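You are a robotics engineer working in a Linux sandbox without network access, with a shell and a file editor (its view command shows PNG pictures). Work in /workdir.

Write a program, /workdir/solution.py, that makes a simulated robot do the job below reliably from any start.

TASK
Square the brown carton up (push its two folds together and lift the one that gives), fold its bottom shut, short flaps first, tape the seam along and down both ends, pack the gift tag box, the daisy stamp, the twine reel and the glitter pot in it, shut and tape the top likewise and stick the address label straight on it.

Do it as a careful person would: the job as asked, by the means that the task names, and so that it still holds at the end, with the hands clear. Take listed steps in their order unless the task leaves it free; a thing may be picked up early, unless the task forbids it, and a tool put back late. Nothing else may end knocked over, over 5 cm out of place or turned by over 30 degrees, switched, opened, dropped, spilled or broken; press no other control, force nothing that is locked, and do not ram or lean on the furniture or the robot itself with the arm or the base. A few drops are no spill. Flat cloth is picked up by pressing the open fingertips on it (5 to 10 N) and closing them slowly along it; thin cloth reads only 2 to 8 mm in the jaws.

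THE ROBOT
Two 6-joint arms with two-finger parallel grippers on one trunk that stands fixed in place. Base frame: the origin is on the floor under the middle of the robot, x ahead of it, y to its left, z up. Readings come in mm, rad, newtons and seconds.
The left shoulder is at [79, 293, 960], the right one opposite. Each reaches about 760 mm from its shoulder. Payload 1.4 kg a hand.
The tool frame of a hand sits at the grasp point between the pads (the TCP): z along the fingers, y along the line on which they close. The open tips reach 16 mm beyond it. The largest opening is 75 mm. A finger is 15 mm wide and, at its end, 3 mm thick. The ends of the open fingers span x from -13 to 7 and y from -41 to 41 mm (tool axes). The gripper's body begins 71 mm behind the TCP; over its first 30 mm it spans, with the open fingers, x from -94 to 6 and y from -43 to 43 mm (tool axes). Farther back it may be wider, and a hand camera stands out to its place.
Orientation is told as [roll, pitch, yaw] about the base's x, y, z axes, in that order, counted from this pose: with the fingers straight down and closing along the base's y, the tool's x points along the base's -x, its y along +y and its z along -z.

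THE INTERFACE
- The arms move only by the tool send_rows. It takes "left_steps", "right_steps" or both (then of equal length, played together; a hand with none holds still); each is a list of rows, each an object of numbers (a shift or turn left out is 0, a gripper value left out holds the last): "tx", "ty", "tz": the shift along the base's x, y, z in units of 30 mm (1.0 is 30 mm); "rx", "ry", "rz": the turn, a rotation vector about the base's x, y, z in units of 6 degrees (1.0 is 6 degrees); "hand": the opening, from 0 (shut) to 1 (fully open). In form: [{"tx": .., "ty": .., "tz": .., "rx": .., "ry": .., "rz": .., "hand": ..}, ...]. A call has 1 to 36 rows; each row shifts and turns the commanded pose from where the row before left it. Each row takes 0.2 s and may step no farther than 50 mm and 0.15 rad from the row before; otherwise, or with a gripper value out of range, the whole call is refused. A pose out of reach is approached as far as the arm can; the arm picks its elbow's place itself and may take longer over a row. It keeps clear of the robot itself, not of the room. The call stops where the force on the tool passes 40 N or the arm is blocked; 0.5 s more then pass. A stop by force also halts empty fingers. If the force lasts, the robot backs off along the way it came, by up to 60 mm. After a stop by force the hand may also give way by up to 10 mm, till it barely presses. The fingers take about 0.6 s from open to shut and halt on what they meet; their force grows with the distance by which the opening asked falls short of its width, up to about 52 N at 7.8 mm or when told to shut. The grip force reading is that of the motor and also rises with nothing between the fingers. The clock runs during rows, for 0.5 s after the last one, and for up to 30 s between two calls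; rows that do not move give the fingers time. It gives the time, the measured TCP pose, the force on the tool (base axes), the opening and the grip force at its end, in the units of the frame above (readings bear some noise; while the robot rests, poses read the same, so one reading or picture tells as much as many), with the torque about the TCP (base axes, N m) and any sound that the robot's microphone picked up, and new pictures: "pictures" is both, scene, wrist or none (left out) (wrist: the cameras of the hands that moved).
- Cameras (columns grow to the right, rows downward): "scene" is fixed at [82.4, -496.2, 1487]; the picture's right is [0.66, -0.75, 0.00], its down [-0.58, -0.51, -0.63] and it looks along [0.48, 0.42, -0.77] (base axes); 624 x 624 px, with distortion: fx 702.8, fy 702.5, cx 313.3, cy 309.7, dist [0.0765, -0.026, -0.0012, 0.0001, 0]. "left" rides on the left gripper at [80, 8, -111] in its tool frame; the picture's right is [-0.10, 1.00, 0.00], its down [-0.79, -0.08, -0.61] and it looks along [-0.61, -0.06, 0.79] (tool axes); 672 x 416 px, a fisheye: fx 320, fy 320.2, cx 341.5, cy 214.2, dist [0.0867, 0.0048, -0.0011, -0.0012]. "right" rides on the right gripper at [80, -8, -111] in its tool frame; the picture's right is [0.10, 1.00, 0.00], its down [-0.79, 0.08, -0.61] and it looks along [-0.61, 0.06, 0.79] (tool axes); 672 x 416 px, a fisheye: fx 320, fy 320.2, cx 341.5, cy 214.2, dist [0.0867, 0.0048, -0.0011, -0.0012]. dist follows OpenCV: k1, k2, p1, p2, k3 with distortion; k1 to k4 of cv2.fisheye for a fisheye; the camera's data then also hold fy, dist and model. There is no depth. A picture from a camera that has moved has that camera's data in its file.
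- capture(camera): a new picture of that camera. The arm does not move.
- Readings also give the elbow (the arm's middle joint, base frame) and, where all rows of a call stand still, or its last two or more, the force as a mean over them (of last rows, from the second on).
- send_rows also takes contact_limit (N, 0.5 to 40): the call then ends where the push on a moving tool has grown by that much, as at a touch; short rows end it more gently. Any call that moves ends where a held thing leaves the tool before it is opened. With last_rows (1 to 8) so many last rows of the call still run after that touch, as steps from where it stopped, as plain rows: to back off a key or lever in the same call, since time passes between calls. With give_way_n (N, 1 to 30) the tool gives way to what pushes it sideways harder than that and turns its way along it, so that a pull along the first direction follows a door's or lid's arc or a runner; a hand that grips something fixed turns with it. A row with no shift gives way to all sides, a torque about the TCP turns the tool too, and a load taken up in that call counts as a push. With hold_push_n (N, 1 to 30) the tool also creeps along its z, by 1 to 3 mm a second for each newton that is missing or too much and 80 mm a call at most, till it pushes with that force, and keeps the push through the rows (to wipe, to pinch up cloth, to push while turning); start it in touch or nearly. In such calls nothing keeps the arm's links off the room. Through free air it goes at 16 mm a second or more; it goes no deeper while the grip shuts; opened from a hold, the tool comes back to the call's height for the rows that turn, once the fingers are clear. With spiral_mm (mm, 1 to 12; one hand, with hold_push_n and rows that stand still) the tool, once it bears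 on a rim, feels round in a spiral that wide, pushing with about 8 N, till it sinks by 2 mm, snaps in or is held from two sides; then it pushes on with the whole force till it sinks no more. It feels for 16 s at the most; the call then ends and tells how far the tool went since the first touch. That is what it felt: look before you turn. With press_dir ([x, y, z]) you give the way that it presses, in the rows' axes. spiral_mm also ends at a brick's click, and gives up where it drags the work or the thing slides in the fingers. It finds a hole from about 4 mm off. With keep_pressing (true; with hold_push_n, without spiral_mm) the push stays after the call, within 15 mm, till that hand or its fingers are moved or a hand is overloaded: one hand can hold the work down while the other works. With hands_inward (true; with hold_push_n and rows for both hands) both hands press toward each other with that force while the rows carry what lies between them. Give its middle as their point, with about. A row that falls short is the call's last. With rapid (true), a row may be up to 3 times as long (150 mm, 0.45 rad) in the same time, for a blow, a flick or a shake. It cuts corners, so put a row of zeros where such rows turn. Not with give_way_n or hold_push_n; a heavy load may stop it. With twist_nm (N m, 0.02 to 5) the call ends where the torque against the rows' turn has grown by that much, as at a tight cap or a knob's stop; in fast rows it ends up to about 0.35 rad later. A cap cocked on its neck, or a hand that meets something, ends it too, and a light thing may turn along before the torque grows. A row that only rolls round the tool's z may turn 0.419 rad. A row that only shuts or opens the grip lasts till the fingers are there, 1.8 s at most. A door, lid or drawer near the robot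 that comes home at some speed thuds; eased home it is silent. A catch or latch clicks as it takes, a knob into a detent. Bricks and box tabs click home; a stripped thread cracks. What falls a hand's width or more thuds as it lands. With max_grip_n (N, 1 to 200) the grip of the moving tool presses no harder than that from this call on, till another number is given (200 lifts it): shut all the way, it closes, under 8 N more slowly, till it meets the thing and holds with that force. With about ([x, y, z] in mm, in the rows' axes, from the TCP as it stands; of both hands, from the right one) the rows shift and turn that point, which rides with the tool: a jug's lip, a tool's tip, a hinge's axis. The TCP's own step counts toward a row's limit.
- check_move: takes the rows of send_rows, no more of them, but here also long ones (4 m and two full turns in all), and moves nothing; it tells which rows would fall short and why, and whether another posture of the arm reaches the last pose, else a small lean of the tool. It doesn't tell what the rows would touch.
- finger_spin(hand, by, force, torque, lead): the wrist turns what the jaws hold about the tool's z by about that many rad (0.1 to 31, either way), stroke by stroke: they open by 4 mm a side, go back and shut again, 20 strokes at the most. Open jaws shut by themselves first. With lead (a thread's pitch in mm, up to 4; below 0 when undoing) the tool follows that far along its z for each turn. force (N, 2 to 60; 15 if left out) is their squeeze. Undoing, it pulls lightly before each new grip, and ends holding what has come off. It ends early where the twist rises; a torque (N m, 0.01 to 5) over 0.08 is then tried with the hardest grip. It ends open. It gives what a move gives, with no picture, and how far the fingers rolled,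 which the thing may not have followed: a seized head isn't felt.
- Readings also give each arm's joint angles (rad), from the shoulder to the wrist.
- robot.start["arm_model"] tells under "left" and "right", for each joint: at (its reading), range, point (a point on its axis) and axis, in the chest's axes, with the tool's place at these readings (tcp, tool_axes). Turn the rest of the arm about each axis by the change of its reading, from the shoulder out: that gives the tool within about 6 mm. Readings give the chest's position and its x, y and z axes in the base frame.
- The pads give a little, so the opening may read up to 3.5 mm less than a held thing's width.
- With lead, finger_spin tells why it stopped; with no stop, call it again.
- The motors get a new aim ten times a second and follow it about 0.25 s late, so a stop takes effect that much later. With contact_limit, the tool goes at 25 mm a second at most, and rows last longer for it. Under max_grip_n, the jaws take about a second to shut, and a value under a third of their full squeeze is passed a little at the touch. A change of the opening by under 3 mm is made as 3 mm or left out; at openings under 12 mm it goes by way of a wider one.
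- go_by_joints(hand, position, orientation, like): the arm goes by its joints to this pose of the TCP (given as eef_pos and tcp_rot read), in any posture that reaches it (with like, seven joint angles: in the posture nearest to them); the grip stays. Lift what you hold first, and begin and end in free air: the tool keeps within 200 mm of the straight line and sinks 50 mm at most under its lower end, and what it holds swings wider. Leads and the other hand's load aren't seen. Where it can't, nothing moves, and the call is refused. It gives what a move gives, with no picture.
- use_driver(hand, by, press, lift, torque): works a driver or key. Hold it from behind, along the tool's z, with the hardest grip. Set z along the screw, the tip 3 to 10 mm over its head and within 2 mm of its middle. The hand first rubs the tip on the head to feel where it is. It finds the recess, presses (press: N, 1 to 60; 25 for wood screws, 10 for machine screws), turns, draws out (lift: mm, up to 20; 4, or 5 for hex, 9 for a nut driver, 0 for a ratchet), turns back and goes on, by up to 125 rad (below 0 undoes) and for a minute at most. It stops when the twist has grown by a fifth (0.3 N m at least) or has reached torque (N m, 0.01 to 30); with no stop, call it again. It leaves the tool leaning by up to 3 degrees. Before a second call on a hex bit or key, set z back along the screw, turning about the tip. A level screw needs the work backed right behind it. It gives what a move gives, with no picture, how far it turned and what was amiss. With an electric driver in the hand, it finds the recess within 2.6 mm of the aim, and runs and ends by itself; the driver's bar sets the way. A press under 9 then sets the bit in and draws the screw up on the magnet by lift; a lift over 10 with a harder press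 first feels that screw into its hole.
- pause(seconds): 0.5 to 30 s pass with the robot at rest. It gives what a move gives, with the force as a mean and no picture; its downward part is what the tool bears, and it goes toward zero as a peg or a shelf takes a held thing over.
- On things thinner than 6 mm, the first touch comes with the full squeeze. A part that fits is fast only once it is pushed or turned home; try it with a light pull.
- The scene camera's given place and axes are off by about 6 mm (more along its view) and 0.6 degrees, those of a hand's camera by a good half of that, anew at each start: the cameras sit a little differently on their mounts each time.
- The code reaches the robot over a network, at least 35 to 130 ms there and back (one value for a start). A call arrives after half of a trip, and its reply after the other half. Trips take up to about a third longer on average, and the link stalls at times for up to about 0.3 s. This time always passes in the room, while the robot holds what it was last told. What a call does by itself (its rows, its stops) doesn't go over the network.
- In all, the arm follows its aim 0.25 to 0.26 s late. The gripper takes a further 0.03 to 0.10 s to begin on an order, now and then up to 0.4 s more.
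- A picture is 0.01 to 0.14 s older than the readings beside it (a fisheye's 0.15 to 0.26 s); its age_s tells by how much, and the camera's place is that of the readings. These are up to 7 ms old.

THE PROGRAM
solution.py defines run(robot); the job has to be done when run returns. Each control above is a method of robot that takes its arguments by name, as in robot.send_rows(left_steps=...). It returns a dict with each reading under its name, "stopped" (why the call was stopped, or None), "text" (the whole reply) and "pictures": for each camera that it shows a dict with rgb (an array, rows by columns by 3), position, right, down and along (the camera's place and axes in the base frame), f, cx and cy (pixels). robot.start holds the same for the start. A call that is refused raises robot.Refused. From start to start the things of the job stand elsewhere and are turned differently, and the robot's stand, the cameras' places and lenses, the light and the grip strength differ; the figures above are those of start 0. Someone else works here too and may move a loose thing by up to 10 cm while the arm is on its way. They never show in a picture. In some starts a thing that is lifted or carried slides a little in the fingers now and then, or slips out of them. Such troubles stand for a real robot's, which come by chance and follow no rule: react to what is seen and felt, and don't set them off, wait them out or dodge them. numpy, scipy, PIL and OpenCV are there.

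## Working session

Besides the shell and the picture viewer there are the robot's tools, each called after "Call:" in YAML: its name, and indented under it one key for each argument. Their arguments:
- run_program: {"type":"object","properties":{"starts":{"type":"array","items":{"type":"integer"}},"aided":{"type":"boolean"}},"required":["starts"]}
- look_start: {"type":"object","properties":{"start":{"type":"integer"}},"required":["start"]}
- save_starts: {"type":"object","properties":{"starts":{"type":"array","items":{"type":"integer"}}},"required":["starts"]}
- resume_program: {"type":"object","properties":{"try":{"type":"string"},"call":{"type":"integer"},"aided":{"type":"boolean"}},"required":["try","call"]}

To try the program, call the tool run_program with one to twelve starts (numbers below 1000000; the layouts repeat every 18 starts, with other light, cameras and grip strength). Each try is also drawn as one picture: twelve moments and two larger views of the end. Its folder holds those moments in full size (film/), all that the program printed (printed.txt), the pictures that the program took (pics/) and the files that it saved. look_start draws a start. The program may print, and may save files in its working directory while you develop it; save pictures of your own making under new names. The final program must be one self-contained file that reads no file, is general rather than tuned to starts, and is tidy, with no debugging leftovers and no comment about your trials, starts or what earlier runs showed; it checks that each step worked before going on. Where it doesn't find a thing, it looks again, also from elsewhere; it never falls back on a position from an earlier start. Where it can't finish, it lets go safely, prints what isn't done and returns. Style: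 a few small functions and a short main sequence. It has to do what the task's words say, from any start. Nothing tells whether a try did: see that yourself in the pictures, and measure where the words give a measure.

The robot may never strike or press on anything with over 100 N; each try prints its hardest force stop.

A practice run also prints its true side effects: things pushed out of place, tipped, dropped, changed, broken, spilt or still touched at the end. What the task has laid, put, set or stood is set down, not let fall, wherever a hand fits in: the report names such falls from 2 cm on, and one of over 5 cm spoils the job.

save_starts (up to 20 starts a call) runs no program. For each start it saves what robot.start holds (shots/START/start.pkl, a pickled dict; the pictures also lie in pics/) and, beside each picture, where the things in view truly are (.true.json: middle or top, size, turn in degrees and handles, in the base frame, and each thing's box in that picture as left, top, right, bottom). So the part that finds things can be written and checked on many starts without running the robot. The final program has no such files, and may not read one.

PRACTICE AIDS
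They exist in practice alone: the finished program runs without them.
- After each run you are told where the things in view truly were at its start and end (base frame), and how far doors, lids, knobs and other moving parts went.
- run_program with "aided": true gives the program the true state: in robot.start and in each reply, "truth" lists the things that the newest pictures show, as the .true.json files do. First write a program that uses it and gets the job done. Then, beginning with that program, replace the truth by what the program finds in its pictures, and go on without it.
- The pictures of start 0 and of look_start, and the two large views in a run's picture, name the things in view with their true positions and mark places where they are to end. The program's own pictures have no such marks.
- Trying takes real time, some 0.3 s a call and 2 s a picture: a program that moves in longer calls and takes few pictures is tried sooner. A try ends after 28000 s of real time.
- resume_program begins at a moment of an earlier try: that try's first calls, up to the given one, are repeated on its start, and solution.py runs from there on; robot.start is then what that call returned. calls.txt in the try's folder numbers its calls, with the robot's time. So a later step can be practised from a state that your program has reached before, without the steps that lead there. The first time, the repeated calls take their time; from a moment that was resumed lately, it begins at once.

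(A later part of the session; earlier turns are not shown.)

```bash
cd /workdir; cat src/b_room.py src/c_rig.py
```

```text
# ---------------------------------------------------------------- keeping clear

# Balls (x, y, z, radius) that cover the arm: one open finger, the hand, the wrist and the forearm.
FINGER = vec([-7, 2, 13, 3], [3, 2, 13, 3], [-13, 3, 3, 4], [2, 3, 3, 5], [-21, 5, -9, 6], [1, 5, -9, 6], [-10, 6, -16, 7],
             [-33, 7, -25, 8], [-1, 7, -25, 8], [-18, 8, -32, 9], [-48, 10, -42, 11], [-3, 10, -42, 11], [-26, 12, -52, 13],
             [-80, 13, -62, 14], [-56, 14, -62, 15], [-6, 14, -62, 15])
HAND = vec(*[[x, y, -78, 18] for x in (-79, -44, -9) for y in (-30, 0, 30)], [-84, 0, -102, 16], [-44, 0, -108, 31], [-44, 0, -138, 31],
           [0, 0, -124, 9], [20, 0, -124, 9], [40, 0, -124, 9], [60, 0, -124, 9], [87, 0, -123, 22])
WRIST = vec([0, 0, 0, 42], [45, 0, 10, 42], [55, 0, 65, 45])
FOREARM = vec([0, 0, 0, 50], [60, 0, 55, 40], [120, 0, 60, 38], [180, 0, 60, 38])


def balls(arm, q, opening=None):
    """Centres and radii of the balls that cover an arm and what it holds."""
    finger = FINGER + (0, 37.5 * (arm.opening if opening is None else opening), 0, 0)
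    parts = {6: np.vstack([finger, finger * (1, -1, 1, 1), HAND, arm.held]), 3: WRIST, 2: FOREARM}
    frames = arm.frames(q)
    centres = [part[:, :3] @ np.swapaxes(frames[k][..., :3, :3], -1, -2) + frames[k][..., None, :3, 3] for k, part in parts.items()]
    return np.concatenate(centres, -2), np.concatenate([part[:, 3] for part in parts.values()])


def block(T, low, high):
    """A box between two corners in a frame."""
    low, high = vec(*low), vec(*high)
    return inv(T @ pose((low + high) / 2)).astype(np.float32), np.abs(high - low).astype(np.float32) / 2


def distances(points, blocks):
    """Signed distance of each point from the nearest block."""
    points, least = points.astype(np.float32), np.float32(1e3)
    for T, half in blocks:
        beyond = np.abs(points @ np.swapaxes(T[..., :3, :3], -1, -2) + T[..., None, :3, 3]) - half
        outside = np.maximum(beyond, 0)
        deepest = np.maximum(np.maximum(beyond[..., 0], beyond[..., 1]), beyond[..., 2])
        least = np.minimum(least, np.sqrt(np.einsum("...i,...i", outside, outside)) + np.minimum(deepest, 0))
    return least


def arm_blocks(arm, T=None, opening=None):
    """Blocks that cover an arm, for the other one to avoid."""
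    frames = arm.frames(arm.joints(arm.goal if T is None else T)[0])
    wide = 37.5 * (arm.opening if opening is None else opening)
    return [block(frames[6], (-25, -wide - 8, -12), (8, wide + 8, 16)), block(frames[6], (-55, -wide - 20, -45), (8, wide + 20, -12)),
            block(frames[6], (-94, -wide - 30, -112), (8, wide + 30, -45)), block(frames[6], (-75, -30, -166), (-13, 30, -112)),
            block(frames[6], (-13, -20, -142), (105, 20, -104)), block(frames[3], (-38, -38, -38), (98, 38, 105)),
            block(frames[2], (-40, -38, 0), (245, 38, 98)), block(frames[1], (-45, -45, 0), (45, 45, 300))]


def room_left(arm, q, blocks, opening=None, touching=False):
    """The least gap between an arm and the blocks. At work, the fingertips may touch and the rest needs ever more room."""
    centres, radii = balls(arm, q, opening)
    if touching:
        radii = radii + np.r_[np.tile(np.clip((4 - FINGER[:, 2]) * 0.15, -8, 9) - 12 * (FINGER[:, 2] > 0), 2), np.full(len(radii) - 32, 10)]
    return (distances(centres, blocks) - radii).min(-1)


def orientations(step=15):
    """Tool axes in all directions that point level or downward, each at all rolls."""
    leans = [turn(Z, spin) @ turn(Y, -lean) @ turn(Z, -spin) for lean in range(0, 106, step * 2 // 3)
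             for spin in np.linspace(0, 360, int(360 / step * np.sin(np.radians(lean))) + 1, endpoint=False)]
    return (np.array(leans)[:, None] @ turn(Z, np.arange(0, 360, step)) @ DOWN).reshape(-1, 3, 3)


ORIENTATIONS = orientations()


def rate(arm, paths, blocks, opening=None, touching=True):
    """Marks for paths (path, step, pose) by their distance from the joints' limits and from things: below 0 is no good."""
    q, margin = arm.joints(paths)
    marks = (margin.min(1) - 0.07) * 60
    marks[np.abs(np.diff(q, axis=1)).max((1, 2), initial=0) > 1.5] = -99
    good = marks > 0
    if good.any():
        gaps = room_left(arm, q[good], blocks, opening, touching).min(1)
        worst = np.minimum(marks[good], gaps)
        marks[good] = np.where(worst < 0, worst, 1 / (1 / (marks[good] + 1e-3) + 1 / (np.abs(gaps) + 1e-3) + 0.05))
    return marks


def route(arm, goal, blocks, want=14):
    """Joint angles on a clear way from where the arm is to the goal: direct, or by one or two places in between."""
    start, end = arm.joints(arm.goal)[0], arm.joints(goal)[0]
    ends = room_left(arm, np.array([start, end]), blocks)
    shares, spread = np.linspace(0, 1, 17)[:, None], 0

    def clear(a, b):
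        q = a[..., None, :] + shares * (b - a)[..., None, :]
        need = np.minimum(*[least - 2 + 40 * np.abs(q - at).max(-1) for least, at in zip(ends, (start, end))])
        return (room_left(arm, q, blocks) > np.minimum(need, want * (1 - spread))).all(-1)

    if clear(start, end):
        return [end]
    rng = np.random.default_rng(0)
    for spread in (0.1, 0.2, 0.3, 0.45, 0.6):
        hands = arm.frames(start + rng.choice((0, 0, 0.2, 0.5, 0.8, 1, 1), (240, 1)) * (end - start))[-1]
        lifts = rng.normal(0, 100 * spread, (240, 3)) + rng.random((240, 1)) * (120 + 300 * spread) * Z
        turns = Rotation.from_rotvec(rng.normal(0, spread, (240, 3))).as_matrix()
        vias, margin = arm.joints(pose(lifts) @ hands @ pose(-60 * rng.random((240, 1)) * Z, turns))
        vias = vias[margin > 0.08]
        vias = vias[room_left(arm, vias, blocks) > want * (1 - spread)]
        firsts, lasts = vias[clear(start, vias)], vias[clear(vias, end)]
        ways = [(a, b) for a in firsts for b in lasts]
        ways.sort(key=lambda way: np.linalg.norm(np.diff([start, *way, end], axis=0) * (2, 2, 2, 1, 1, 0.5), axis=1).sum())
        for a, b in ways[:80]:
            if clear(a, b):
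                return [a, b, end]
    raise Trouble(f"the {arm.side} arm found no clear way")


# ---------------------------------------------------------------- moving

def between(A, B, share):
    R = Rotation.from_rotvec(share * rotvec(B[:3, :3] @ A[:3, :3].T)).as_matrix() @ A[:3, :3]
    return pose(A[:3, 3] + share * (B[:3, 3] - A[:3, 3]), R)


def gap(A, B):
    """Distance (mm) and angle (degrees) from one pose to another."""
    return np.linalg.norm(B[:3, 3] - A[:3, 3]), np.degrees(np.linalg.norm(rotvec(B[:3, :3] @ A[:3, :3].T)))


def row(A, B, opening):
    step = [*(B[:3, 3] - A[:3, 3]) / 30, *np.degrees(rotvec(B[:3, :3] @ A[:3, :3].T)) / 6, opening]
    return dict(zip(("tx", "ty", "tz", "rx", "ry", "rz", "hand"), map(float, step)))


class Rig:
    """The robot with both arms."""

    def __init__(self, robot):
        self.robot = robot
        self.left, self.right = self.arms = Arm("left"), Arm("right")
        self.mat = self.scene_camera = None
        self.room = {}
        self.take(robot.start)

    def take(self, reply):
        self.reply = reply
        for arm in self.arms:
            arm.read(reply)

    def play(self, tracks, **options):
        """Sends poses, one a row, for one or both arms. Returns why it was stopped, if it was."""
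        count = max(len(track) for track in tracks.values())
        for first in range(0, count, 36):
            steps = {}
            for arm, track in tracks.items():
                part = [arm.aim] + [track[min(i, len(track) - 1)] for i in range(first, min(first + 36, count))]
                steps[arm.side + "_steps"] = [row(A, B, arm.opening) for A, B in zip(part, part[1:])]
                arm.aim = part[-1]
            self.take(self.robot.send_rows(**steps, **options))
            if self.reply["stopped"]:
                for arm in tracks:
                    arm.aim = arm.reading
                return self.reply["stopped"]
        return None

    def follow(self, paths, speed=30, **options):
        """Moves arms through true poses, each alone or with the force to push with, at speed mm a row."""
        tracks = {arm: [] for arm in paths}
        for goals in zip(*paths.values()):
            goals = [goal if isinstance(goal, tuple) else (goal, np.zeros(3)) for goal in goals]
            far = np.max([(*gap(arm.goal, T), np.linalg.norm(push - arm.push)) for arm, (T, push) in zip(paths, goals)], axis=0)
            n = int(max(far[0] / speed, far[1] / min(speed / 3, 6.5), far[2] / 3)) + 1
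            for arm, (T, push) in zip(paths, goals):
                start, before = arm.goal, arm.push
                tracks[arm] += [arm.command(between(start, T, k / n), before + (push - before) * k / n) for k in range(1, n + 1)]
        for arm in tracks:
            worst = min(tracks[arm], key=arm.margin)
            if arm.margin(worst) < 0:
                note("OUT OF REACH", arm.side, arm.margin(worst), worst[:3, 3], arm.joints(worst)[0])
        return self.play(tracks, **options)

    def move(self, goals, speed=30, within=None):
        """Moves hands through free air, and goes on correcting till they are within so many mm."""
        for _ in range(4):
            stopped = self.follow({arm: [T] for arm, T in goals.items()}, speed)
            for arm in goals:
                arm.accept()
            if stopped or not within or all(gap(arm.goal, T)[0] < within for arm, T in goals.items()):
                return stopped

    def other(self, arm):
        return self.arms[arm is self.left]

    def around(self, arm, *things):
        """All that an arm has to keep clear of: the room, the other arm and these blocks."""
        return [part for group in self.room.values() for part in group] + arm_blocks(self.other(arm)) + list(things)

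    def travel(self, arm, goal, things=(), speed=40, within=None):
        """Takes a hand to a pose by a clear way."""
        q, path = arm.joints(arm.goal)[0], []
        for via in route(arm, goal, self.around(arm, *things)):
            count = int(np.abs(via - q).max() / 0.04) + 1
            poses = arm.frames(q + (via - q) * np.linspace(0, 1, count + 1)[1:, None])[-1]
            for T, following in zip(poses, [*poses[1:], None]):
                far = following is None or gap(path[-1] if path else arm.goal, following) / vec(speed, 6.5)
                if np.max(far) >= 1:
                    path.append(T)
            q = via
        stopped = self.follow({arm: path}, speed)
        arm.accept()
        if stopped:
            raise Trouble(f"the {arm.side} arm was stopped on its way: {stopped}")
        if within and gap(arm.goal, goal)[0] > within:
            self.move({arm: goal}, within=within)

    def grip(self, openings, rows=3, **options):
        for arm, opening in openings.items():
            arm.opening = opening
        return self.play({arm: [arm.aim] * rows for arm in openings}, **options)

    def park(self, *arms):
        self.move({arm: pose((270, -arm.sign * 300, 1010), turn(Y, -15) @ DOWN) for arm in arms}, speed=45)

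    def look(self, arm=None):
        if arm is None:
            return View(self.robot.capture(camera="scene")["pictures"]["scene"], self.scene_camera)
        self.take(self.robot.pause(seconds=0.5))
        view = View(self.robot.capture(camera=arm.side)["pictures"][arm.side])
        view.T = arm.camera(view, arm.reading)
        return view
```

```bash
cd /workdir; cat src/f_carton.py src/g_gun.py; cat dev/harness.py; cat build.sh lg.sh dev/sheet.py
```

```text
# ---------------------------------------------------------------- the carton

HALF = vec(78.5, 108.5, 51)
BOARD, FLAP = 3.5, 76.0


class Carton:
    """The squared carton. Its frame sits in the middle: x across the seam, y along it, z to the end that is worked on."""

    def __init__(self, T):
        self.T = T
        self.folds = {(end, kind): 0.0 for end in (1, -1) for kind in ("short", "long")}

    def swap_ends(self):
        self.T = self.T @ pose(R=turn(Y, 180))
        self.folds = {(-end, kind): angle for (end, kind), angle in self.folds.items()}

    def flap(self, end, kind, side, angle):
        """A flap's frame in the carton's: x along its crease, y out of its outer face, z to its free edge."""
        out, reach, height = (Y, HALF[1], HALF[2] - 4) if kind == "short" else (X, HALF[0], HALF[2])
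        axes = np.column_stack([np.cross(side * out, end * Z), side * out, end * Z])
        return pose(side * out * (reach - BOARD / 2) + end * height * Z, axes @ turn(X, angle))

    def blocks(self, T=None, folds=None, hollow=False):
        T, parts = self.T if T is None else T, []
        for (end, kind), angle in {**self.folds, **(folds or {})}.items():
            wide = HALF[0 if kind == "short" else 1] - 5
            parts += [block(T @ self.flap(end, kind, side, angle), (-wide, -2, 0), (wide, 2, FLAP)) for side in (1, -1)]
        if not hollow:
            return parts + [block(T, -HALF, HALF)]
        return parts + [block(T, side * HALF, side * (HALF * (2 * axis - 1) - BOARD * axis)) for axis in (X, Y) for side in (1, -1)]

    def depth(self, T):
        """How far the carton reaches below its middle in a pose."""
        ends = [end * (HALF[2] + max(FLAP * np.cos(np.radians(self.folds[end, "long"])), 2)) for end in (1, -1)]
        return np.abs(T[2, :2]) @ HALF[:2] + max(-T[2, 2] * z for z in ends)


def choose(rig, arm, paths, things, opening, cost=0):
    """The best of many paths for a hand at work."""
    room = [part for group in rig.room.values() for part in group]
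    marks = rate(arm, paths, room + list(things), opening)
    best = np.argmax(np.where(marks > 0, 100 + marks - cost, marks))
    note("choose", arm.side, (marks > 0).sum(), "of", len(marks), "mark", marks[best].round(1), "along", paths[best, 0, :3, 2] * 100, "cam", paths[best, 0, :3, 0] * 100)
    if marks[best] <= 0:
        raise Trouble(f"the {arm.side} hand cannot get at its work")
    return paths[best]


def choose_pair(rig, paths, things, opening, middle, costs=(0, 0)):
    """Paths for both hands, the right one keeping to its side of a frame's x-z plane."""
    fence = block(middle, (-300, -5, 60), (300, 300, 600))
    right = choose(rig, rig.right, paths[1], [*things, fence], opening, costs[1])
    left = choose(rig, rig.left, paths[0], [*things, *arm_blocks(rig.right, right, opening)], opening, costs[0])
    return {rig.left: left, rig.right: right}


def stand_up(rig, carton, goal):
    """Takes the lying carton by its upper flap and rolls it upright over its far lower edge."""
    arm, edge = rig.right, pose((-HALF[0], 0, -HALF[2] - FLAP))
    tilts = vec(0, 0, 0, 12, 25, 38, 48, 58, 68, 79, 90, 90)
    start = carton.T @ edge @ pose(R=turn(Y, 90))
    stages = np.array([between(start, goal @ edge, min(tilt / 48, 1)) @ pose(R=turn(Y, tilt - 90)) @ inv(edge) for tilt in tilts])
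    paths, costs = [], []
    for first, last, along, yaw, roll in itertools.product((-15, -25, -35), (0, 10, 20), (-25, 0, 25), range(-40, 41, 10), (0, 180)):
        flaps = stages @ carton.flap(1, "long", 1, first + (last - first) * tilts / 90)
        flaps[:3] = pose(vec([-45, 0, 8], [-10, 0, -0.5 * abs(first)], [0, 0, 0]) @ start[:3, :3].T) @ flaps[:3]
        flaps[-1] = flaps[-1] @ pose((0, 0, 65))
        paths.append(flaps @ pose((along, 0, 38), turn(Y, yaw) @ turn(X, 180) @ turn(Z, roll)))
        costs.append((abs(first) + last + abs(along) + abs(yaw) / 2) / 12)
    plan = choose(rig, arm, np.array(paths), [block(stages, -HALF, HALF)], 1, np.array(costs))
    rig.grip({arm: 1})
    rig.travel(arm, plan[0], carton.blocks(), within=2)
    rig.follow({arm: plan[1:3]}, speed=10)
    rig.grip({arm: 0}, rows=5)
    snap(rig, "pinched")
    rig.follow({arm: plan[3:7]}, speed=12)
    snap(rig, "half")
    rig.follow({arm: [(T, -1.5 * Z) for T in plan[7:-1]]}, speed=12)
    snap(rig, "up")
    rig.follow({arm: plan[-2:-1]})
    rig.grip({arm: 0.5})
    rig.move({arm: plan[-1]}, speed=15)
    carton.T = goal


def fold(rig, carton, kind, to):
    """Sweeps two opposite flaps of the upper end over to an angle, with fingertips on each."""
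    angles = np.r_[0, np.linspace(0, to, 9), to - 25, to - 50]
    spots = vec([0, 22, 55], *[[0, 3, np.interp(angle, (60, 130), (55, 34))] for angle in angles[1:-1]], [0, 35, 45])
    plans, things = {}, carton.blocks(folds={(1, kind): angles + 8}, hollow=True)
    for arm, side, opening in ((rig.right, -1, 0), (rig.left, 1, 0.65)):
        frames = carton.T @ carton.flap(1, kind, side if kind == "short" else -side, angles)
        tips = (frames @ pose(spots))[:, :3, 3] + side * carton.skew * np.interp(angles, (0, 30), (1, 0))[:, None] * (np.arange(12) < 5)[:, None] * carton.T[:3, 0]
        starts = np.array([frames[0, :3, :3] @ turn(X, 180 - lean) @ turn(Z, roll) for lean in range(10, 91, 5) for roll in (90, -90)])
        starts = starts if opening else ORIENTATIONS
        paths = np.concatenate([tip_at(tips, turn(frames[0, :3, 0], share * angles) @ starts[:, None]) for share in (0, 0.15, 0.3)])
        others = arm_blocks(rig.right, plans[rig.right], 0) if plans else [block(carton.T, (-300, -5, 60), (300, 300, 600))]
        plans[arm] = choose(rig, arm, paths, things + others, opening)
        arm.opening = opening
    rig.grip({arm: arm.opening for arm in plans})
    for arm, plan in plans.items():
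        rig.travel(arm, plan[0], carton.blocks(), within=2)
    for k in range(1, 12):
        rig.follow({arm: plan[k:k + 1] for arm, plan in plans.items()}, speed=10)
        if k % 3 == 0:
            snap(rig, f"fold{angles[k]:.0f}")
        else:
            state(rig, f"fold{angles[k]:.0f}")
    for arm in plans:
        arm.accept()
    carton.folds[1, kind] = to - 50


# ---------------------------------------------------------------- the tape gun

ROLLER, ROLL = vec(142, -48, 0), vec(37, 12, 0)
GUN = vec(*[[x, -16, 0, 19] for x in range(-140, -20, 25)], *[[37 + 28 * np.cos(a), 12 + 28 * np.sin(a), 0, 32] for a in np.arange(7) * 0.9],
          [100, 0, 0, 27], [120, -30, 14, 14], [120, -30, -14, 14], [142, -48, 14, 13], [142, -48, -14, 13])


def gun_blocks(T):
    return [block(T, (-153, -27, -29), (-20, -5, 16)), block(T @ pose(ROLL), (-52, -45, -29), (52, 52, 29)), block(T, (80, -60, -29), (154, 30, 27))]


def gun_grip(at, lean, side):
    """The hand's pose on the handle, in the gun's frame: leaning toward the roll, the camera on the roll's side or not."""
    return pose((at, -16, -6), facing(turn(Y, -lean) @ -Z, side * X))


def gun_on_seam(y, z, degrees):
    """The gun's pose in the carton's frame, with its roller at y, z and its nose pointing at an angle from the seam."""
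    nose = turn(X, degrees) @ Y
    R = np.column_stack([nose, np.cross(nose, X), -X])
    return pose(vec(0, y, z) - R @ ROLLER, R)


def hold_gun(arm, grip, weight=4.0):
    """Tells the arm that it holds the gun by this grip."""
    arm.held = np.column_stack([apply(inv(grip), GUN[:, :3]), GUN[:, 3]])
    arm.weight, arm.weight_at, arm.point = weight, apply(inv(grip), (25, 0, 0)), apply(inv(grip), ROLLER)


def hold_nothing(arm):
    arm.held, arm.weight, arm.point = np.zeros((0, 4)), 0.0, TIP


# ---- development harness
import pickle, json, os, time, traceback
np.set_printoptions(precision=1, suppress=True, linewidth=200)
import sys, types, base64, io
MOD = sys.modules['job'] = types.ModuleType('job')
for _n, _c in list(globals().items()):
    if isinstance(_c, type) and _c.__module__ == __name__:
        _c.__module__ = 'job'; setattr(MOD, _n, _c)
class Counted:
    def __init__(self, robot, n=0):
        self._r, self.n, self.start, self.Refused, self.last, self.t = robot, n, robot.start, robot.Refused, robot.start, 0
        self.shots = []
    def __getattr__(self, name):
        f = getattr(self._r, name)
        def g(**kw):
            self.n += 1
            r = f(**kw)
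            self.last = r; self.t = r.get('t', self.t)
            with open('trace.txt', 'a') as o:
                o.write(f"{self.n} t={self.t} {name} {[(k, len(v) if 'steps' in k else v) for k, v in kw.items()]} stopped={r.get('stopped')} " + ' '.join(f"{s[0].upper()} {r.get(s+'_eef_pos')} F{r.get(s+'_wrist_force')} w{r.get(s+'_gripper_width')}" for s in ('left', 'right') if s+'_steps' in kw) + ' ' + ' | '.join(l for l in r['text'].split('\n') if not any(l.startswith(w) for w in ('t:', 'left_', 'right_', 'chest', 'left joints allow', 'right joints allow', 'taken'))) + '\n')
            return r
        return g
ROBOT = [None]
def note(*a):
    with open('log.txt', 'a') as o:
        print(f'[{ROBOT[0].n}]', *a, file=o)
def checkpoint(rig, name):
    r, rig.robot = rig.robot, None
    reply, rig.reply = rig.reply, None
    pickle.dump((r.n, rig), open(f'ck_{name}.pkl', 'wb'))
    rig.robot, rig.reply = r, reply
    note('CHECKPOINT', name, 't', r.t)
def begin(robot):
    if not CK:
        ROBOT[0] = Counted(robot)
        return Rig(ROBOT[0])
    n, rig = pickle.loads(base64.b64decode(CK))
    rig.robot = ROBOT[0] = Counted(robot, n)
    rig.take(robot.pause(seconds=0.5)); ROBOT[0].n += 1
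    return rig
def things(rig):
    return {t['name'].replace('brown carton ', ''): t for t in rig.robot.last.get('truth', [])}
def snap(rig, name, arm=None):
    v = rig.look(arm)
    k = len([f for f in os.listdir('.') if f.startswith('s_') and f.endswith('.png')])
    cv2.imwrite(f's_{k:02d}_{name}.png', v.rgb[..., ::-1])
    T = things(rig)
    pickle.dump(dict(view=v.__dict__, truth=T, arms={a.side: (a.now(), a.q, a.width) for a in rig.arms}), open(f's_{k:02d}_{name}.pkl', 'wb'))
    c = T.get('brown carton')
    note(name, (c['centre'], c['yaw'], c['tilt']) if c else '', ' '.join(f"{''.join(w[0] for w in n.split()[:2])}{t['now']:.0f}" for n, t in sorted(T.items(), key=lambda i: i[0].split()[1:]) if 'now' in t),
         '| L', apply(rig.left.now(), TIP), rig.left.force, 'R', apply(rig.right.now(), TIP), rig.right.force)
    return v

def state(rig, name):
    rig.take(rig.robot.pause(seconds=0.5))
    T = things(rig); c = T.get('brown carton')
    note(name, (c['centre'], c['yaw'], c['tilt']) if c else '', ' '.join(f"{''.join(w[0] for w in n.split()[:2])}{t['now']:.1f}" for n, t in sorted(T.items(), key=lambda i: i[0].split()[1:]) if 'now' in t),
         '| L', apply(rig.left.now(), TIP), np.array(rig.reply['left_mean force']), 'R', apply(rig.right.now(), TIP), np.array(rig.reply['right_mean force']))
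def wall(rig):
    T = things(rig)
    return T['left wall']['now'] if 'left wall' in T else T['right wall']['now'] if 'right wall' in T else 180 - T['back wall']['now']

def joints_log(rig):
    out=[]
    for a in rig.arms:
        fr=a.frames(a.q); p=fr[-1][:3,3]; F=np.array(rig.reply.get(a.side+'_mean force',a.force)); M=np.array(rig.reply[a.side+'_torque'])
        tau=[(f[:3,:3]@ax)@(np.cross((p-f[:3,3])/1000,F)+M) for f,ax in zip(fr,AXES)]
        out.append((a.side,a.joints(a.aim)[0]-a.q,np.array(tau)))
    with open('joints.pkl','ab') as o: pickle.dump(out,o)

OFFSET=vec(-9,-2,0)
def furnish_dev(rig):
    m=rig.mat
    rig.room=dict(table=[block(m,(-245,-900,-200),(500,640,0))],wall=[block(m,(-1500,630,-700),(700,900,1500))],
      trunk=[block(np.eye(4),(-300,-400,0),(150,400,900)),block(np.eye(4),(-900,-900,1380),(1200,900,1900))],
      leaflet=[block(m@pose((160,0,0),turn(Y,42)),(0,-230,0),(150,230,360))],
      feeder=[block(flat_pose(596,103,0),(-85,-62,0),(62,62,78))],tray=[block(flat_pose(371,123,0),(-92,-92,0),(92,92,40))],
      cloth=[block(m,(70,400,0),(330,630,130))],bin=[block(m,(130,-700,0),(400,-430,100))],
      gun=[block(flat_pose(446,-527,0),(-155,-30,0),(-20,0,48)),block(flat_pose(446,-527,0),(-30,-62,0),(155,67,58))])
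def upgrade(rig):
    fresh=Arm('left')
    for a in rig.arms:
        for k,v in fresh.__dict__.items(): a.__dict__.setdefault(k,v)
def true_carton(rig):
    """Frame from the truth: x from the back wall to the front wall."""
    T=things(rig); return {k:vec(*T[k]['centre'])+OFFSET for k in ('brown carton','back wall','left wall','right wall') if k in T}

def weigh(rig, arm, n=2):
    T, out = arm.goal, []
    for dz in (20, -20) * n:
        rig.follow({arm: [pose((0, 0, dz)) @ T, T]}, speed=10)
        rig.take(rig.robot.pause(seconds=1)); out.append(np.r_[rig.reply[arm.side + '_mean force'], np.array(rig.reply[arm.side + '_torque']) * 100])
    return np.mean(out, 0)
def true_gun(rig):
    g = things(rig).get('blue tape gun')
    return g and (g['centre'], g['yaw'], g['tilt'], g.get('handles'))
def aim_camera(rig, arm, target, far=220, things=(), prefer=None):
    mount = inv(arm.reading) @ View(rig.robot.capture(camera=arm.side)['pictures'][arm.side]).told
    look = ORIENTATIONS @ mount[:3, :3] @ unit(vec(0, -0.45, 1))
    Ts = pose(target - look * far - ORIENTATIONS @ mount[:3, 3], ORIENTATIONS)
    marks = rate(arm, Ts[:, None], rig.around(arm, *things), touching=False)
    best = np.argmax(np.where(marks > 3, look @ unit(vec(*prefer)) + marks / 200, -9))
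    rig.travel(arm, Ts[best], things)
def truth_frame(rig):
    """The standing carton's middle and mean heading from the truth."""
    rig.look(); T = things(rig); c = T['brown carton']; a = np.radians(wall(rig) if any('wall' in k for k in T) else 90)
    up = T.get('inside')
    F = flat_pose(*(vec(*c['centre']) + OFFSET)[:2], c['yaw'] + 90, c['centre'][2])
    return F @ pose((76.7 * np.sin(a), -76.7 * np.cos(a), 0), turn(Z, (np.degrees(a) - 90) / 2))
#!/bin/bash
# usage: build.sh experiment [checkpoint file]
cd /workdir; cat src/[a-y]*.py dev/harness.py $1 > solution.py
if [ -n "$2" ]; then echo "CK = '$(base64 -w0 $2)'" >> solution.py; grep "CHECKPOINT $(basename $2 .pkl | cut -c4-) " $(dirname $2)/log.txt; else echo "CK = ''" >> solution.py; fi
python3 -m py_compile solution.py
#!/bin/bash
d=$(ls -dt /workdir/runs/* | head -1); echo $d
if [ "$1" = f ]; then sed 's/array//g' $d/log.txt; else sed 's/ [lrbf][bt]-\?[0-9.]\+//g; s/array//g' $d/log.txt; fi | sed 's/  */ /g; s/\[ /[/g; s/\.0,/,/g' | cut -c1-260
from common import *
import re
d=sorted(glob.glob('/workdir/runs/*'),key=os.path.getmtime)[-1] if sys.argv[1]=='last' else '/workdir/runs/'+sys.argv[1]
fs=sorted(glob.glob(d+'/s_*.png'))
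sel=sys.argv[2] if len(sys.argv)>2 else ''
if sel: fs=[fs[int(i)] for i in sel.split(',') if int(i)<len(fs)]
crop=[int(x) for x in sys.argv[3].split(',')] if len(sys.argv)>3 else [60,100,540,580]
size=int(sys.argv[4]) if len(sys.argv)>4 else 380
cols=int(sys.argv[5]) if len(sys.argv)>5 else 4
ims=[]
for f in fs:
    im=cv2.imread(f)[...,::-1]
    if im.shape[0]==624: im=im[crop[1]:crop[3],crop[0]:crop[2]]
    im=cv2.resize(im,(size,int(size*im.shape[0]/im.shape[1])),interpolation=cv2.INTER_AREA if size<im.shape[1] else cv2.INTER_CUBIC)
    cv2.putText(im,os.path.basename(f)[2:-4],(3,14),0,.5,(255,255,0),1);ims.append(im)
save('a',grid(ims,cols));print(d)
```

```bash
cd /workdir; cat dev/fake.py; cat dev/e1.py; cat src/e_cal.py; cat runs/027_start16/printed.txt | tail -40
```

```text
"""Runs solution.py against a kinematic stand-in."""
from common import *
import time
def build(path='/workdir/solution.py'):
    g={'__name__':'m'};exec(compile(open(path).read(),path,'exec'),g);return g
class Fake:
    Refused=RuntimeError
    def __init__(s,g,poses):
        s.g=g;s.arms={k:g['Arm'](k) for k in poses};s.T=dict(poses);s.w={k:75. for k in poses};s.t=0;s.start=s.reply();s.bad=0
    def reply(s):
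        g=s.g;r={'t':s.t,'stopped':None,'text':'','truth':[]}
        for k,a in s.arms.items():
            T=s.T[k];q=a.joints(T)[0]
            r[k+'_eef_pos']=T[:3,3];r[k+'_tcp_rot']=g['Rotation'].from_matrix(T[:3,:3]@g['DOWN'].T).as_euler('xyz')
            r[k+'_wrist_force']=r[k+'_mean force']=r[k+'_torque']=np.zeros(3);r[k+'_gripper_width']=s.w[k]
            r[k+'_joint angles']=[a.sign*q[0],q[1],0,q[2]+np.pi/2,q[3],np.pi/2-a.sign*q[4],a.sign*q[5]]
        return r
    def send_rows(s,**kw):
        g=s.g
        for k in s.T:
            worst=1
            for r in kw.get(k+'_steps',[]):
                d=30*np.array([r['tx'],r['ty'],r['tz']]);w=np.radians(6*np.array([r['rx'],r['ry'],r['rz']]))
                assert np.linalg.norm(d)<50 and np.linalg.norm(w)<0.15,('row too long',d,w)
                s.T[k]=g['pose'](s.T[k][:3,3]+d,g['Rotation'].from_rotvec(w).as_matrix()@s.T[k][:3,:3]);s.w[k]=75*r['hand']
                worst=min(worst,s.arms[k].margin(s.T[k]))
            if worst<0: s.bad+=1
        s.t+=0.5+0.2*max(len(v) for k,v in kw.items() if 'steps' in k)
        return s.reply()
    def pause(s,seconds): s.t+=seconds; return s.reply()
def prepare(g,quiet=False):
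    g['note']=(lambda *a:None) if quiet else lambda *a:print(*a)
    for n in ('snap','state','checkpoint','aim_camera'): g[n]=lambda *a,**k:None
    g['true_gun']=lambda rig:None
    rate=g['rate']
    def why(arm,paths,blocks,opening=None,touching=True):
        marks=rate(arm,paths,blocks,opening,touching)
        if marks.max()<=0 and not quiet:
            q,m=arm.joints(paths);ok=np.nonzero(m.min(1)>0.07)[0]
            print('   reachable',len(ok),'of',len(paths))
            if not len(ok):
                i=m.min(1).argmax();print('   best margin',m[i]*100,np.degrees(q[i,m[i].argmin()]))
            for i in ok[np.argsort(-marks[ok])[:3]]:
                gaps=np.array([g['room_left'](arm,q[i],[b],opening,touching) for b in blocks]);b,k=np.unravel_index(gaps.argmin(),gaps.shape)
                c,r=g['balls'](arm,q[i],opening);ball=(g['distances'](c,[blocks[b]])-r)[k];ball[[0,1,2,3,16,17,18,19]]+=12*touching
                print('   along',paths[i,k,:3,2]*100,'cam',paths[i,k,:3,0]*100,'gaps',gaps.min(0),'block',b,blocks[b][1]*2,'ball',ball.argmin(),c[k,ball.argmin()])
        return marks
    g['rate']=why
    np.set_printoptions(precision=1,suppress=True,linewidth=200)
if __name__=='__main__':
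    g=build();prepare(g)
    n,rig=pickle.loads(g['base64'].b64decode(g['CK']))
    g['truth_frame']=lambda r:r.carton.T
    t=time.time();f=Fake(g,{a.side:a.reading for a in rig.arms});
    try: g['run'](f)
    except g['Trouble'] as e: print('TROUBLE',e)
    print('robot time',f.t,'cpu',time.time()-t,'bad',f.bad)

def run(robot):
    rig=begin(robot); upgrade(rig); furnish_dev(rig)
    R,L=rig.arms
    L.accept();R.accept()
    flat=[block(flat_pose(416,-142,0),(-130,-260,0),(130,110,12))]
    rig.grip({L:1}); RL=facing((0.2,0.3,-0.9),-Y)
    rig.travel(L,tip_at(vec(416,-300,775),RL),flat,within=2)
    rig.follow({L:[tip_at(vec(416,-300,750),RL),(tip_at(vec(416,-300,745),RL),-20*Z)]},speed=8)
    def drag(T,N,d):
        out=[];at=[]
        for s in (1,-1,1):
            rig.follow({R:[(pose(s*25*d)@T,-N*Z)]},speed=8); out.append(R.force); at.append(R.reading[:3,3]@d)
        rig.follow({R:[(T,-N*Z)]})
        return vec((out[1]-out[2])@d/2,(out[1][2]+out[2][2])/2,at[2]-at[1])
    base=facing((0,0,-1),-X)
    for name,op,Rm,e,x in (('wall -x25',0.65,turn(Y,20)@base,vec(-11,0,16),400),('flap -x25',0.65,turn(Y,20)@base,vec(-11,0,16),335),
                       ('wall +x25',0.65,turn(Y,-20)@base,vec(7,0,16),416),('flap +x25',0.65,turn(Y,-20)@base,vec(7,0,16),340)):
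        rig.grip({R:op}); d=Y
        T=pose(vec(x,-105,748)-Rm@e,Rm)
        try: rig.travel(R,pose((0,0,25))@T,flat)
        except Trouble as x: note(name,x); continue
        free=drag(pose((0,0,25))@T,0,d)
        rig.follow({R:[T,(T,-5*Z)]},speed=8)
        note(name,R.margin(T).round(2),free,drag(T,5,d),drag(T,1,d),things(rig)['brown carton']['centre'])
        rig.follow({R:[T,pose((0,0,25))@T]},speed=8); R.accept()


def survey_poses(rig, arm, mount):
    """Hand poses of varied posture from which the camera sees the bare part of the mat."""
    poses = []
    for tilt, swing, roll, height in ((5, 0, 0, 270), (10, 25, 55, 250), (25, -10, 85, 300), (0, -25, 30, 230),
                                      (30, 0, -10, 330), (5, -25, -55, 250), (20, 15, -85, 290), (0, 25, -30, 230)):
        options = []
        for more in range(0, 50, 5):
            for spot in ((60, 0), (60, 100), (60, -100), (0, 0), (0, 130), (0, -130), (-80, 130), (-80, -130)):
                target = apply(rig.mat, (*spot, 0))
                R = turn(Z, arm.bearing(target)) @ turn(Y, -tilt - more) @ turn(X, swing) @ turn(Z, roll) @ DOWN
                look = R @ mount[:3, :3] @ unit(vec(0, -0.3, 1))
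                T = pose(target + look * height / max(-look[2], 0.5) * -1 - R @ mount[:3, 3], R)
                if arm.margin(T) > 0.12 and T[2, 3] > TABLE + 110 and apply(inv(rig.mat), T[:3, 3])[0] < 60 and T[0, 3] > 220:
                    options.append((more + np.hypot(spot[0] - 60, spot[1]) / 8, T))
        if options:
            poses.append(min(options, key=lambda option: option[0])[1])
    return poses


def fit_arm(arm, shots, mat, chart):
    """Fits the arm's errors to its pictures of the mat. Returns how many of them agree with the fit."""
    shots = [(view, reading) for view, reading in shots if lock_hand_view(view, mat, chart)]

    def misses(x):
        offs = [inv(view.T) @ arm.camera(view, reading, x * SPREAD) for view, reading in shots]
        return np.reshape([np.r_[T[:3, 3] / 0.6, rotvec(T[:3, :3]) / 0.002] for T in offs], (-1, 6))

    x = np.zeros(len(SPREAD))
    for loss in ("soft_l1", "linear"):
        x = least_squares(lambda x: np.r_[misses(x).ravel(), x], x, loss=loss, max_nfev=25).x
        note(np.linalg.norm(misses(x), axis=1))
        shots = [shot for shot, miss in zip(shots, misses(x)) if np.linalg.norm(miss) < 7]
    arm.errors = x * SPREAD
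    return len(shots)


def calibrate(rig):
    """Measures the scene camera and both arms against the mat."""
    rig.park(*rig.arms)
    scene = rig.look()
    rig.mat = find_mat(scene)
    if rig.mat is None:
        raise Trouble("the cutting mat was not found")
    rig.scene_camera = scene.T
    chart = mat_map(scene, rig.mat)
    for arm in rig.arms:
        mount = inv(arm.reading) @ rig.look(arm).told
        shots = []
        for T in survey_poses(rig, arm, mount):
            rig.move({arm: T}, speed=45)
            shots.append((rig.look(arm), arm.reading))
        agree = fit_arm(arm, shots, rig.mat, chart)
        note(arm.side, len(shots), agree, np.degrees(arm.errors[:6]), arm.errors[6:9], arm.errors[12:15])
        if agree < 4:
            raise Trouble(f"the {arm.side} arm could not be measured against the mat")
        rig.park(arm)
Traceback (most recent call last):
  File "solution.py", line 963, in run
    fold(rig,carton,'short',130)
    ~~~~^^^^^^^^^^^^^^^^^^^^^^^^
  File "solution.py", line 797, in fold
    plans = choose_pair(rig, paths, carton.blocks(folds={(1, kind): angles}, hollow=True), 0, carton.T)
  File "solution.py", line 753, in choose_pair
    right = choose(rig, rig.right, paths[1], [*things, fence], opening, costs[1])
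  File "solution.py", line 746, in choose
    raise Trouble(f"the {arm.side} hand cannot get at its work")
job.Trouble: the right hand cannot get at its work
```

```bash
cd /workdir; ls runs/029_start16 runs/028_start16 runs/027_start16; sed 's/array//g' runs/029_start16/log.txt | cut -c1-300; cd dev; python3 sheet.py 029_start16 "" 60,100,540,580 400 3
```

```text
runs/027_start16:
calls.txt
ck_stood.pkl
film
film.png
log.txt
pics
printed.txt
solution.py
trace.txt

runs/028_start16:
calls.txt
ck_short.pkl
film
film.png
log.txt
pics
printed.txt
s_00_fold16.pkl
s_00_fold16.png
s_01_fold49.pkl
s_01_fold49.png
s_02_fold81.pkl
s_02_fold81.png
s_03_fold114.pkl
s_03_fold114.png
s_04_fold105.pkl
s_04_fold105.png
s_05_fold80.pkl
s_05_fold80.png
solution.py
trace.txt

runs/029_start16:
calls.txt
ck_short.pkl
film
film.png
log.txt
pics
printed.txt
s_00_fold32.pkl
s_00_fold32.png
s_01_fold81.pkl
s_01_fold81.png
s_02_fold130.pkl
s_02_fold130.png
solution.py
trace.txt
[184] choose right 2 of 12888 mark 0.5 along [ 31.6  80.6 -50. ] cam [-85.7   1.8 -51.4]
[184] choose left 1 of 102 mark 0.7 along [  4.9 -90.5 -42.3] cam [ -2.3  42.2 -90.6]
[192] fold0 ([376.0, -165.0, 866.0], -77.0, 90) lb0.4 rb-0.6 fb0.2 bb4.8 rt-0.0 lt0.9 lw80.0 rw80.0 bw100.0 | L [417.5 -53.1 968.3] [-3.5  2.4 -0.7] R [ 467.2 -271.   966.7] [ 3.5 -2.9  0.4]
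[194] fold16 ([360.0, -171.0, 866.0], -65.0, 90) rb0.9 lb3.4 bb4.6 fb0.2 rt-0.0 lt0.9 rw69.3 lw69.3 bw110.7 | L [430.3 -63.8 965.9] [-4.   3.7 -0.9] R [ 461.3 -263.6  965.6] [ 3.9 -4.4  0.3]
[196] fold32 ([338.0, -162.0, 866.0], -52.0, 90) rb-1 lb2 bb4 fb0 rt-0 lt1 rw51 lw51 bw129 | L [437.7 -78.5 959.8] [-7.   5.3 -1.9] R [ 452.5 -247.5  961.4] [ 1.3 -2.3 -0.6]
[198] fold49 ([347.0, -153.0, 866.0], -45.0, 90) rb-0.9 bb3.7 lb1.7 fb0.0 rt-0.0 lt0.9 rw39.9 bw140.2 lw39.9 | L [437.4 -89.1 949.6] [-5.   4.6 -1.2] R [ 452.2 -234.7  952.5] [ 3.8 -3.2  0.7]
[200] fold65 ([354.0, -154.0, 866.0], -40.0, 90) rb-1.1 bb3.4 lb1.7 fb0.0 rt-0.0 bt0.1 rw33.6 bw146.4 lw33.6 | L [437.7 -97.6 937.6] [-5.3  5.2 -1.6] R [ 450.2 -227.   938.1] [ 3.8 -2.7  0.8]
[202] fold81 ([353.0, -158.0, 866.0], -36.0, 90) rb-1 bb3 lb3 fb-1 rt-0 lt1 rw32 bw148 lw32 | L [ 439.8 -101.7  929.1] [-4.7  5.5 -1.8] R [ 450.3 -225.4  926. ] [ 4.7 -1.7  1.2]
[204] fold98 ([350.0, -167.0, 866.0], -32.0, 90) rb-1.7 bb4.0 lb1.3 fb-1.0 rt-0.0 lt0.9 rw32.6 bw147.4 lw32.6 | L [439.  -99.  918.3] [-2.3  3.3  0.6] R [ 451.6 -228.5  915.4] [ 1.7 -2.2  2.5]
[206] fold114 ([350.0, -170.0, 866.0], -31.0, 90) rb-1.8 bb4.2 lb1.3 fb-1.0 rt-0.0 lt0.9 rw32.1 bw147.9 lw32.1 | L [439.9 -92.3 912.2] [-5.6  6.  -0.3] R [ 452.9 -235.5  905.6] [ 1.1 -2.1  3.2]
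[208] fold130 ([350.0, -169.0, 866.0], -31.0, 90) rb-2 bb4 lb1 fb-1 rt-0 lt1 rw32 bw148 lw32 | L [441.3 -86.3 912.5] [-4.1  4.6  2.2] R [ 453.4 -244.3  899.8] [ 1.4 -1.9  3.4]
[210] fold105 ([350.0, -169.0, 866.0], -29.0, 90) rb-2.0 bb4.3 lb1.3 fb-1.0 rt-0.0 lt0.9 rw30.1 bw149.9 lw30.1 | L [440.1 -95.4 910.3] [ 5.7 -3.7  2.7] R [ 448.4 -232.4  905.5] [-0.7  0.1 -2. ]
[212] fold80 ([340.0, -196.0, 866.0], -22.0, 90) bb5.0 rb-0.8 fb-1.0 lb1.2 rt-0.0 ft0.1 bw127.9 rw52.1 lw52.1 | L [440.2 -92.6 950.2] [ 5.3 -4.1  1.3] R [ 447.4 -231.4  954.4] [-0.9  0.9 -2.1]
[214] later ([340.0, -196.0, 866.0], -22.0, 90) bb5.0 rb-0.8 fb-0.9 lb1.2 rt-0.0 ft0.1 bw127.4 rw52.6 lw52.6 | L [439.8 -92.4 950.1] [ 4.9 -3.4  1.3] R [ 448.6 -232.3  955.6] [-0.4  0.6 -1.6]
[214] CHECKPOINT short t 317.5
/workdir/runs/029_start16
```

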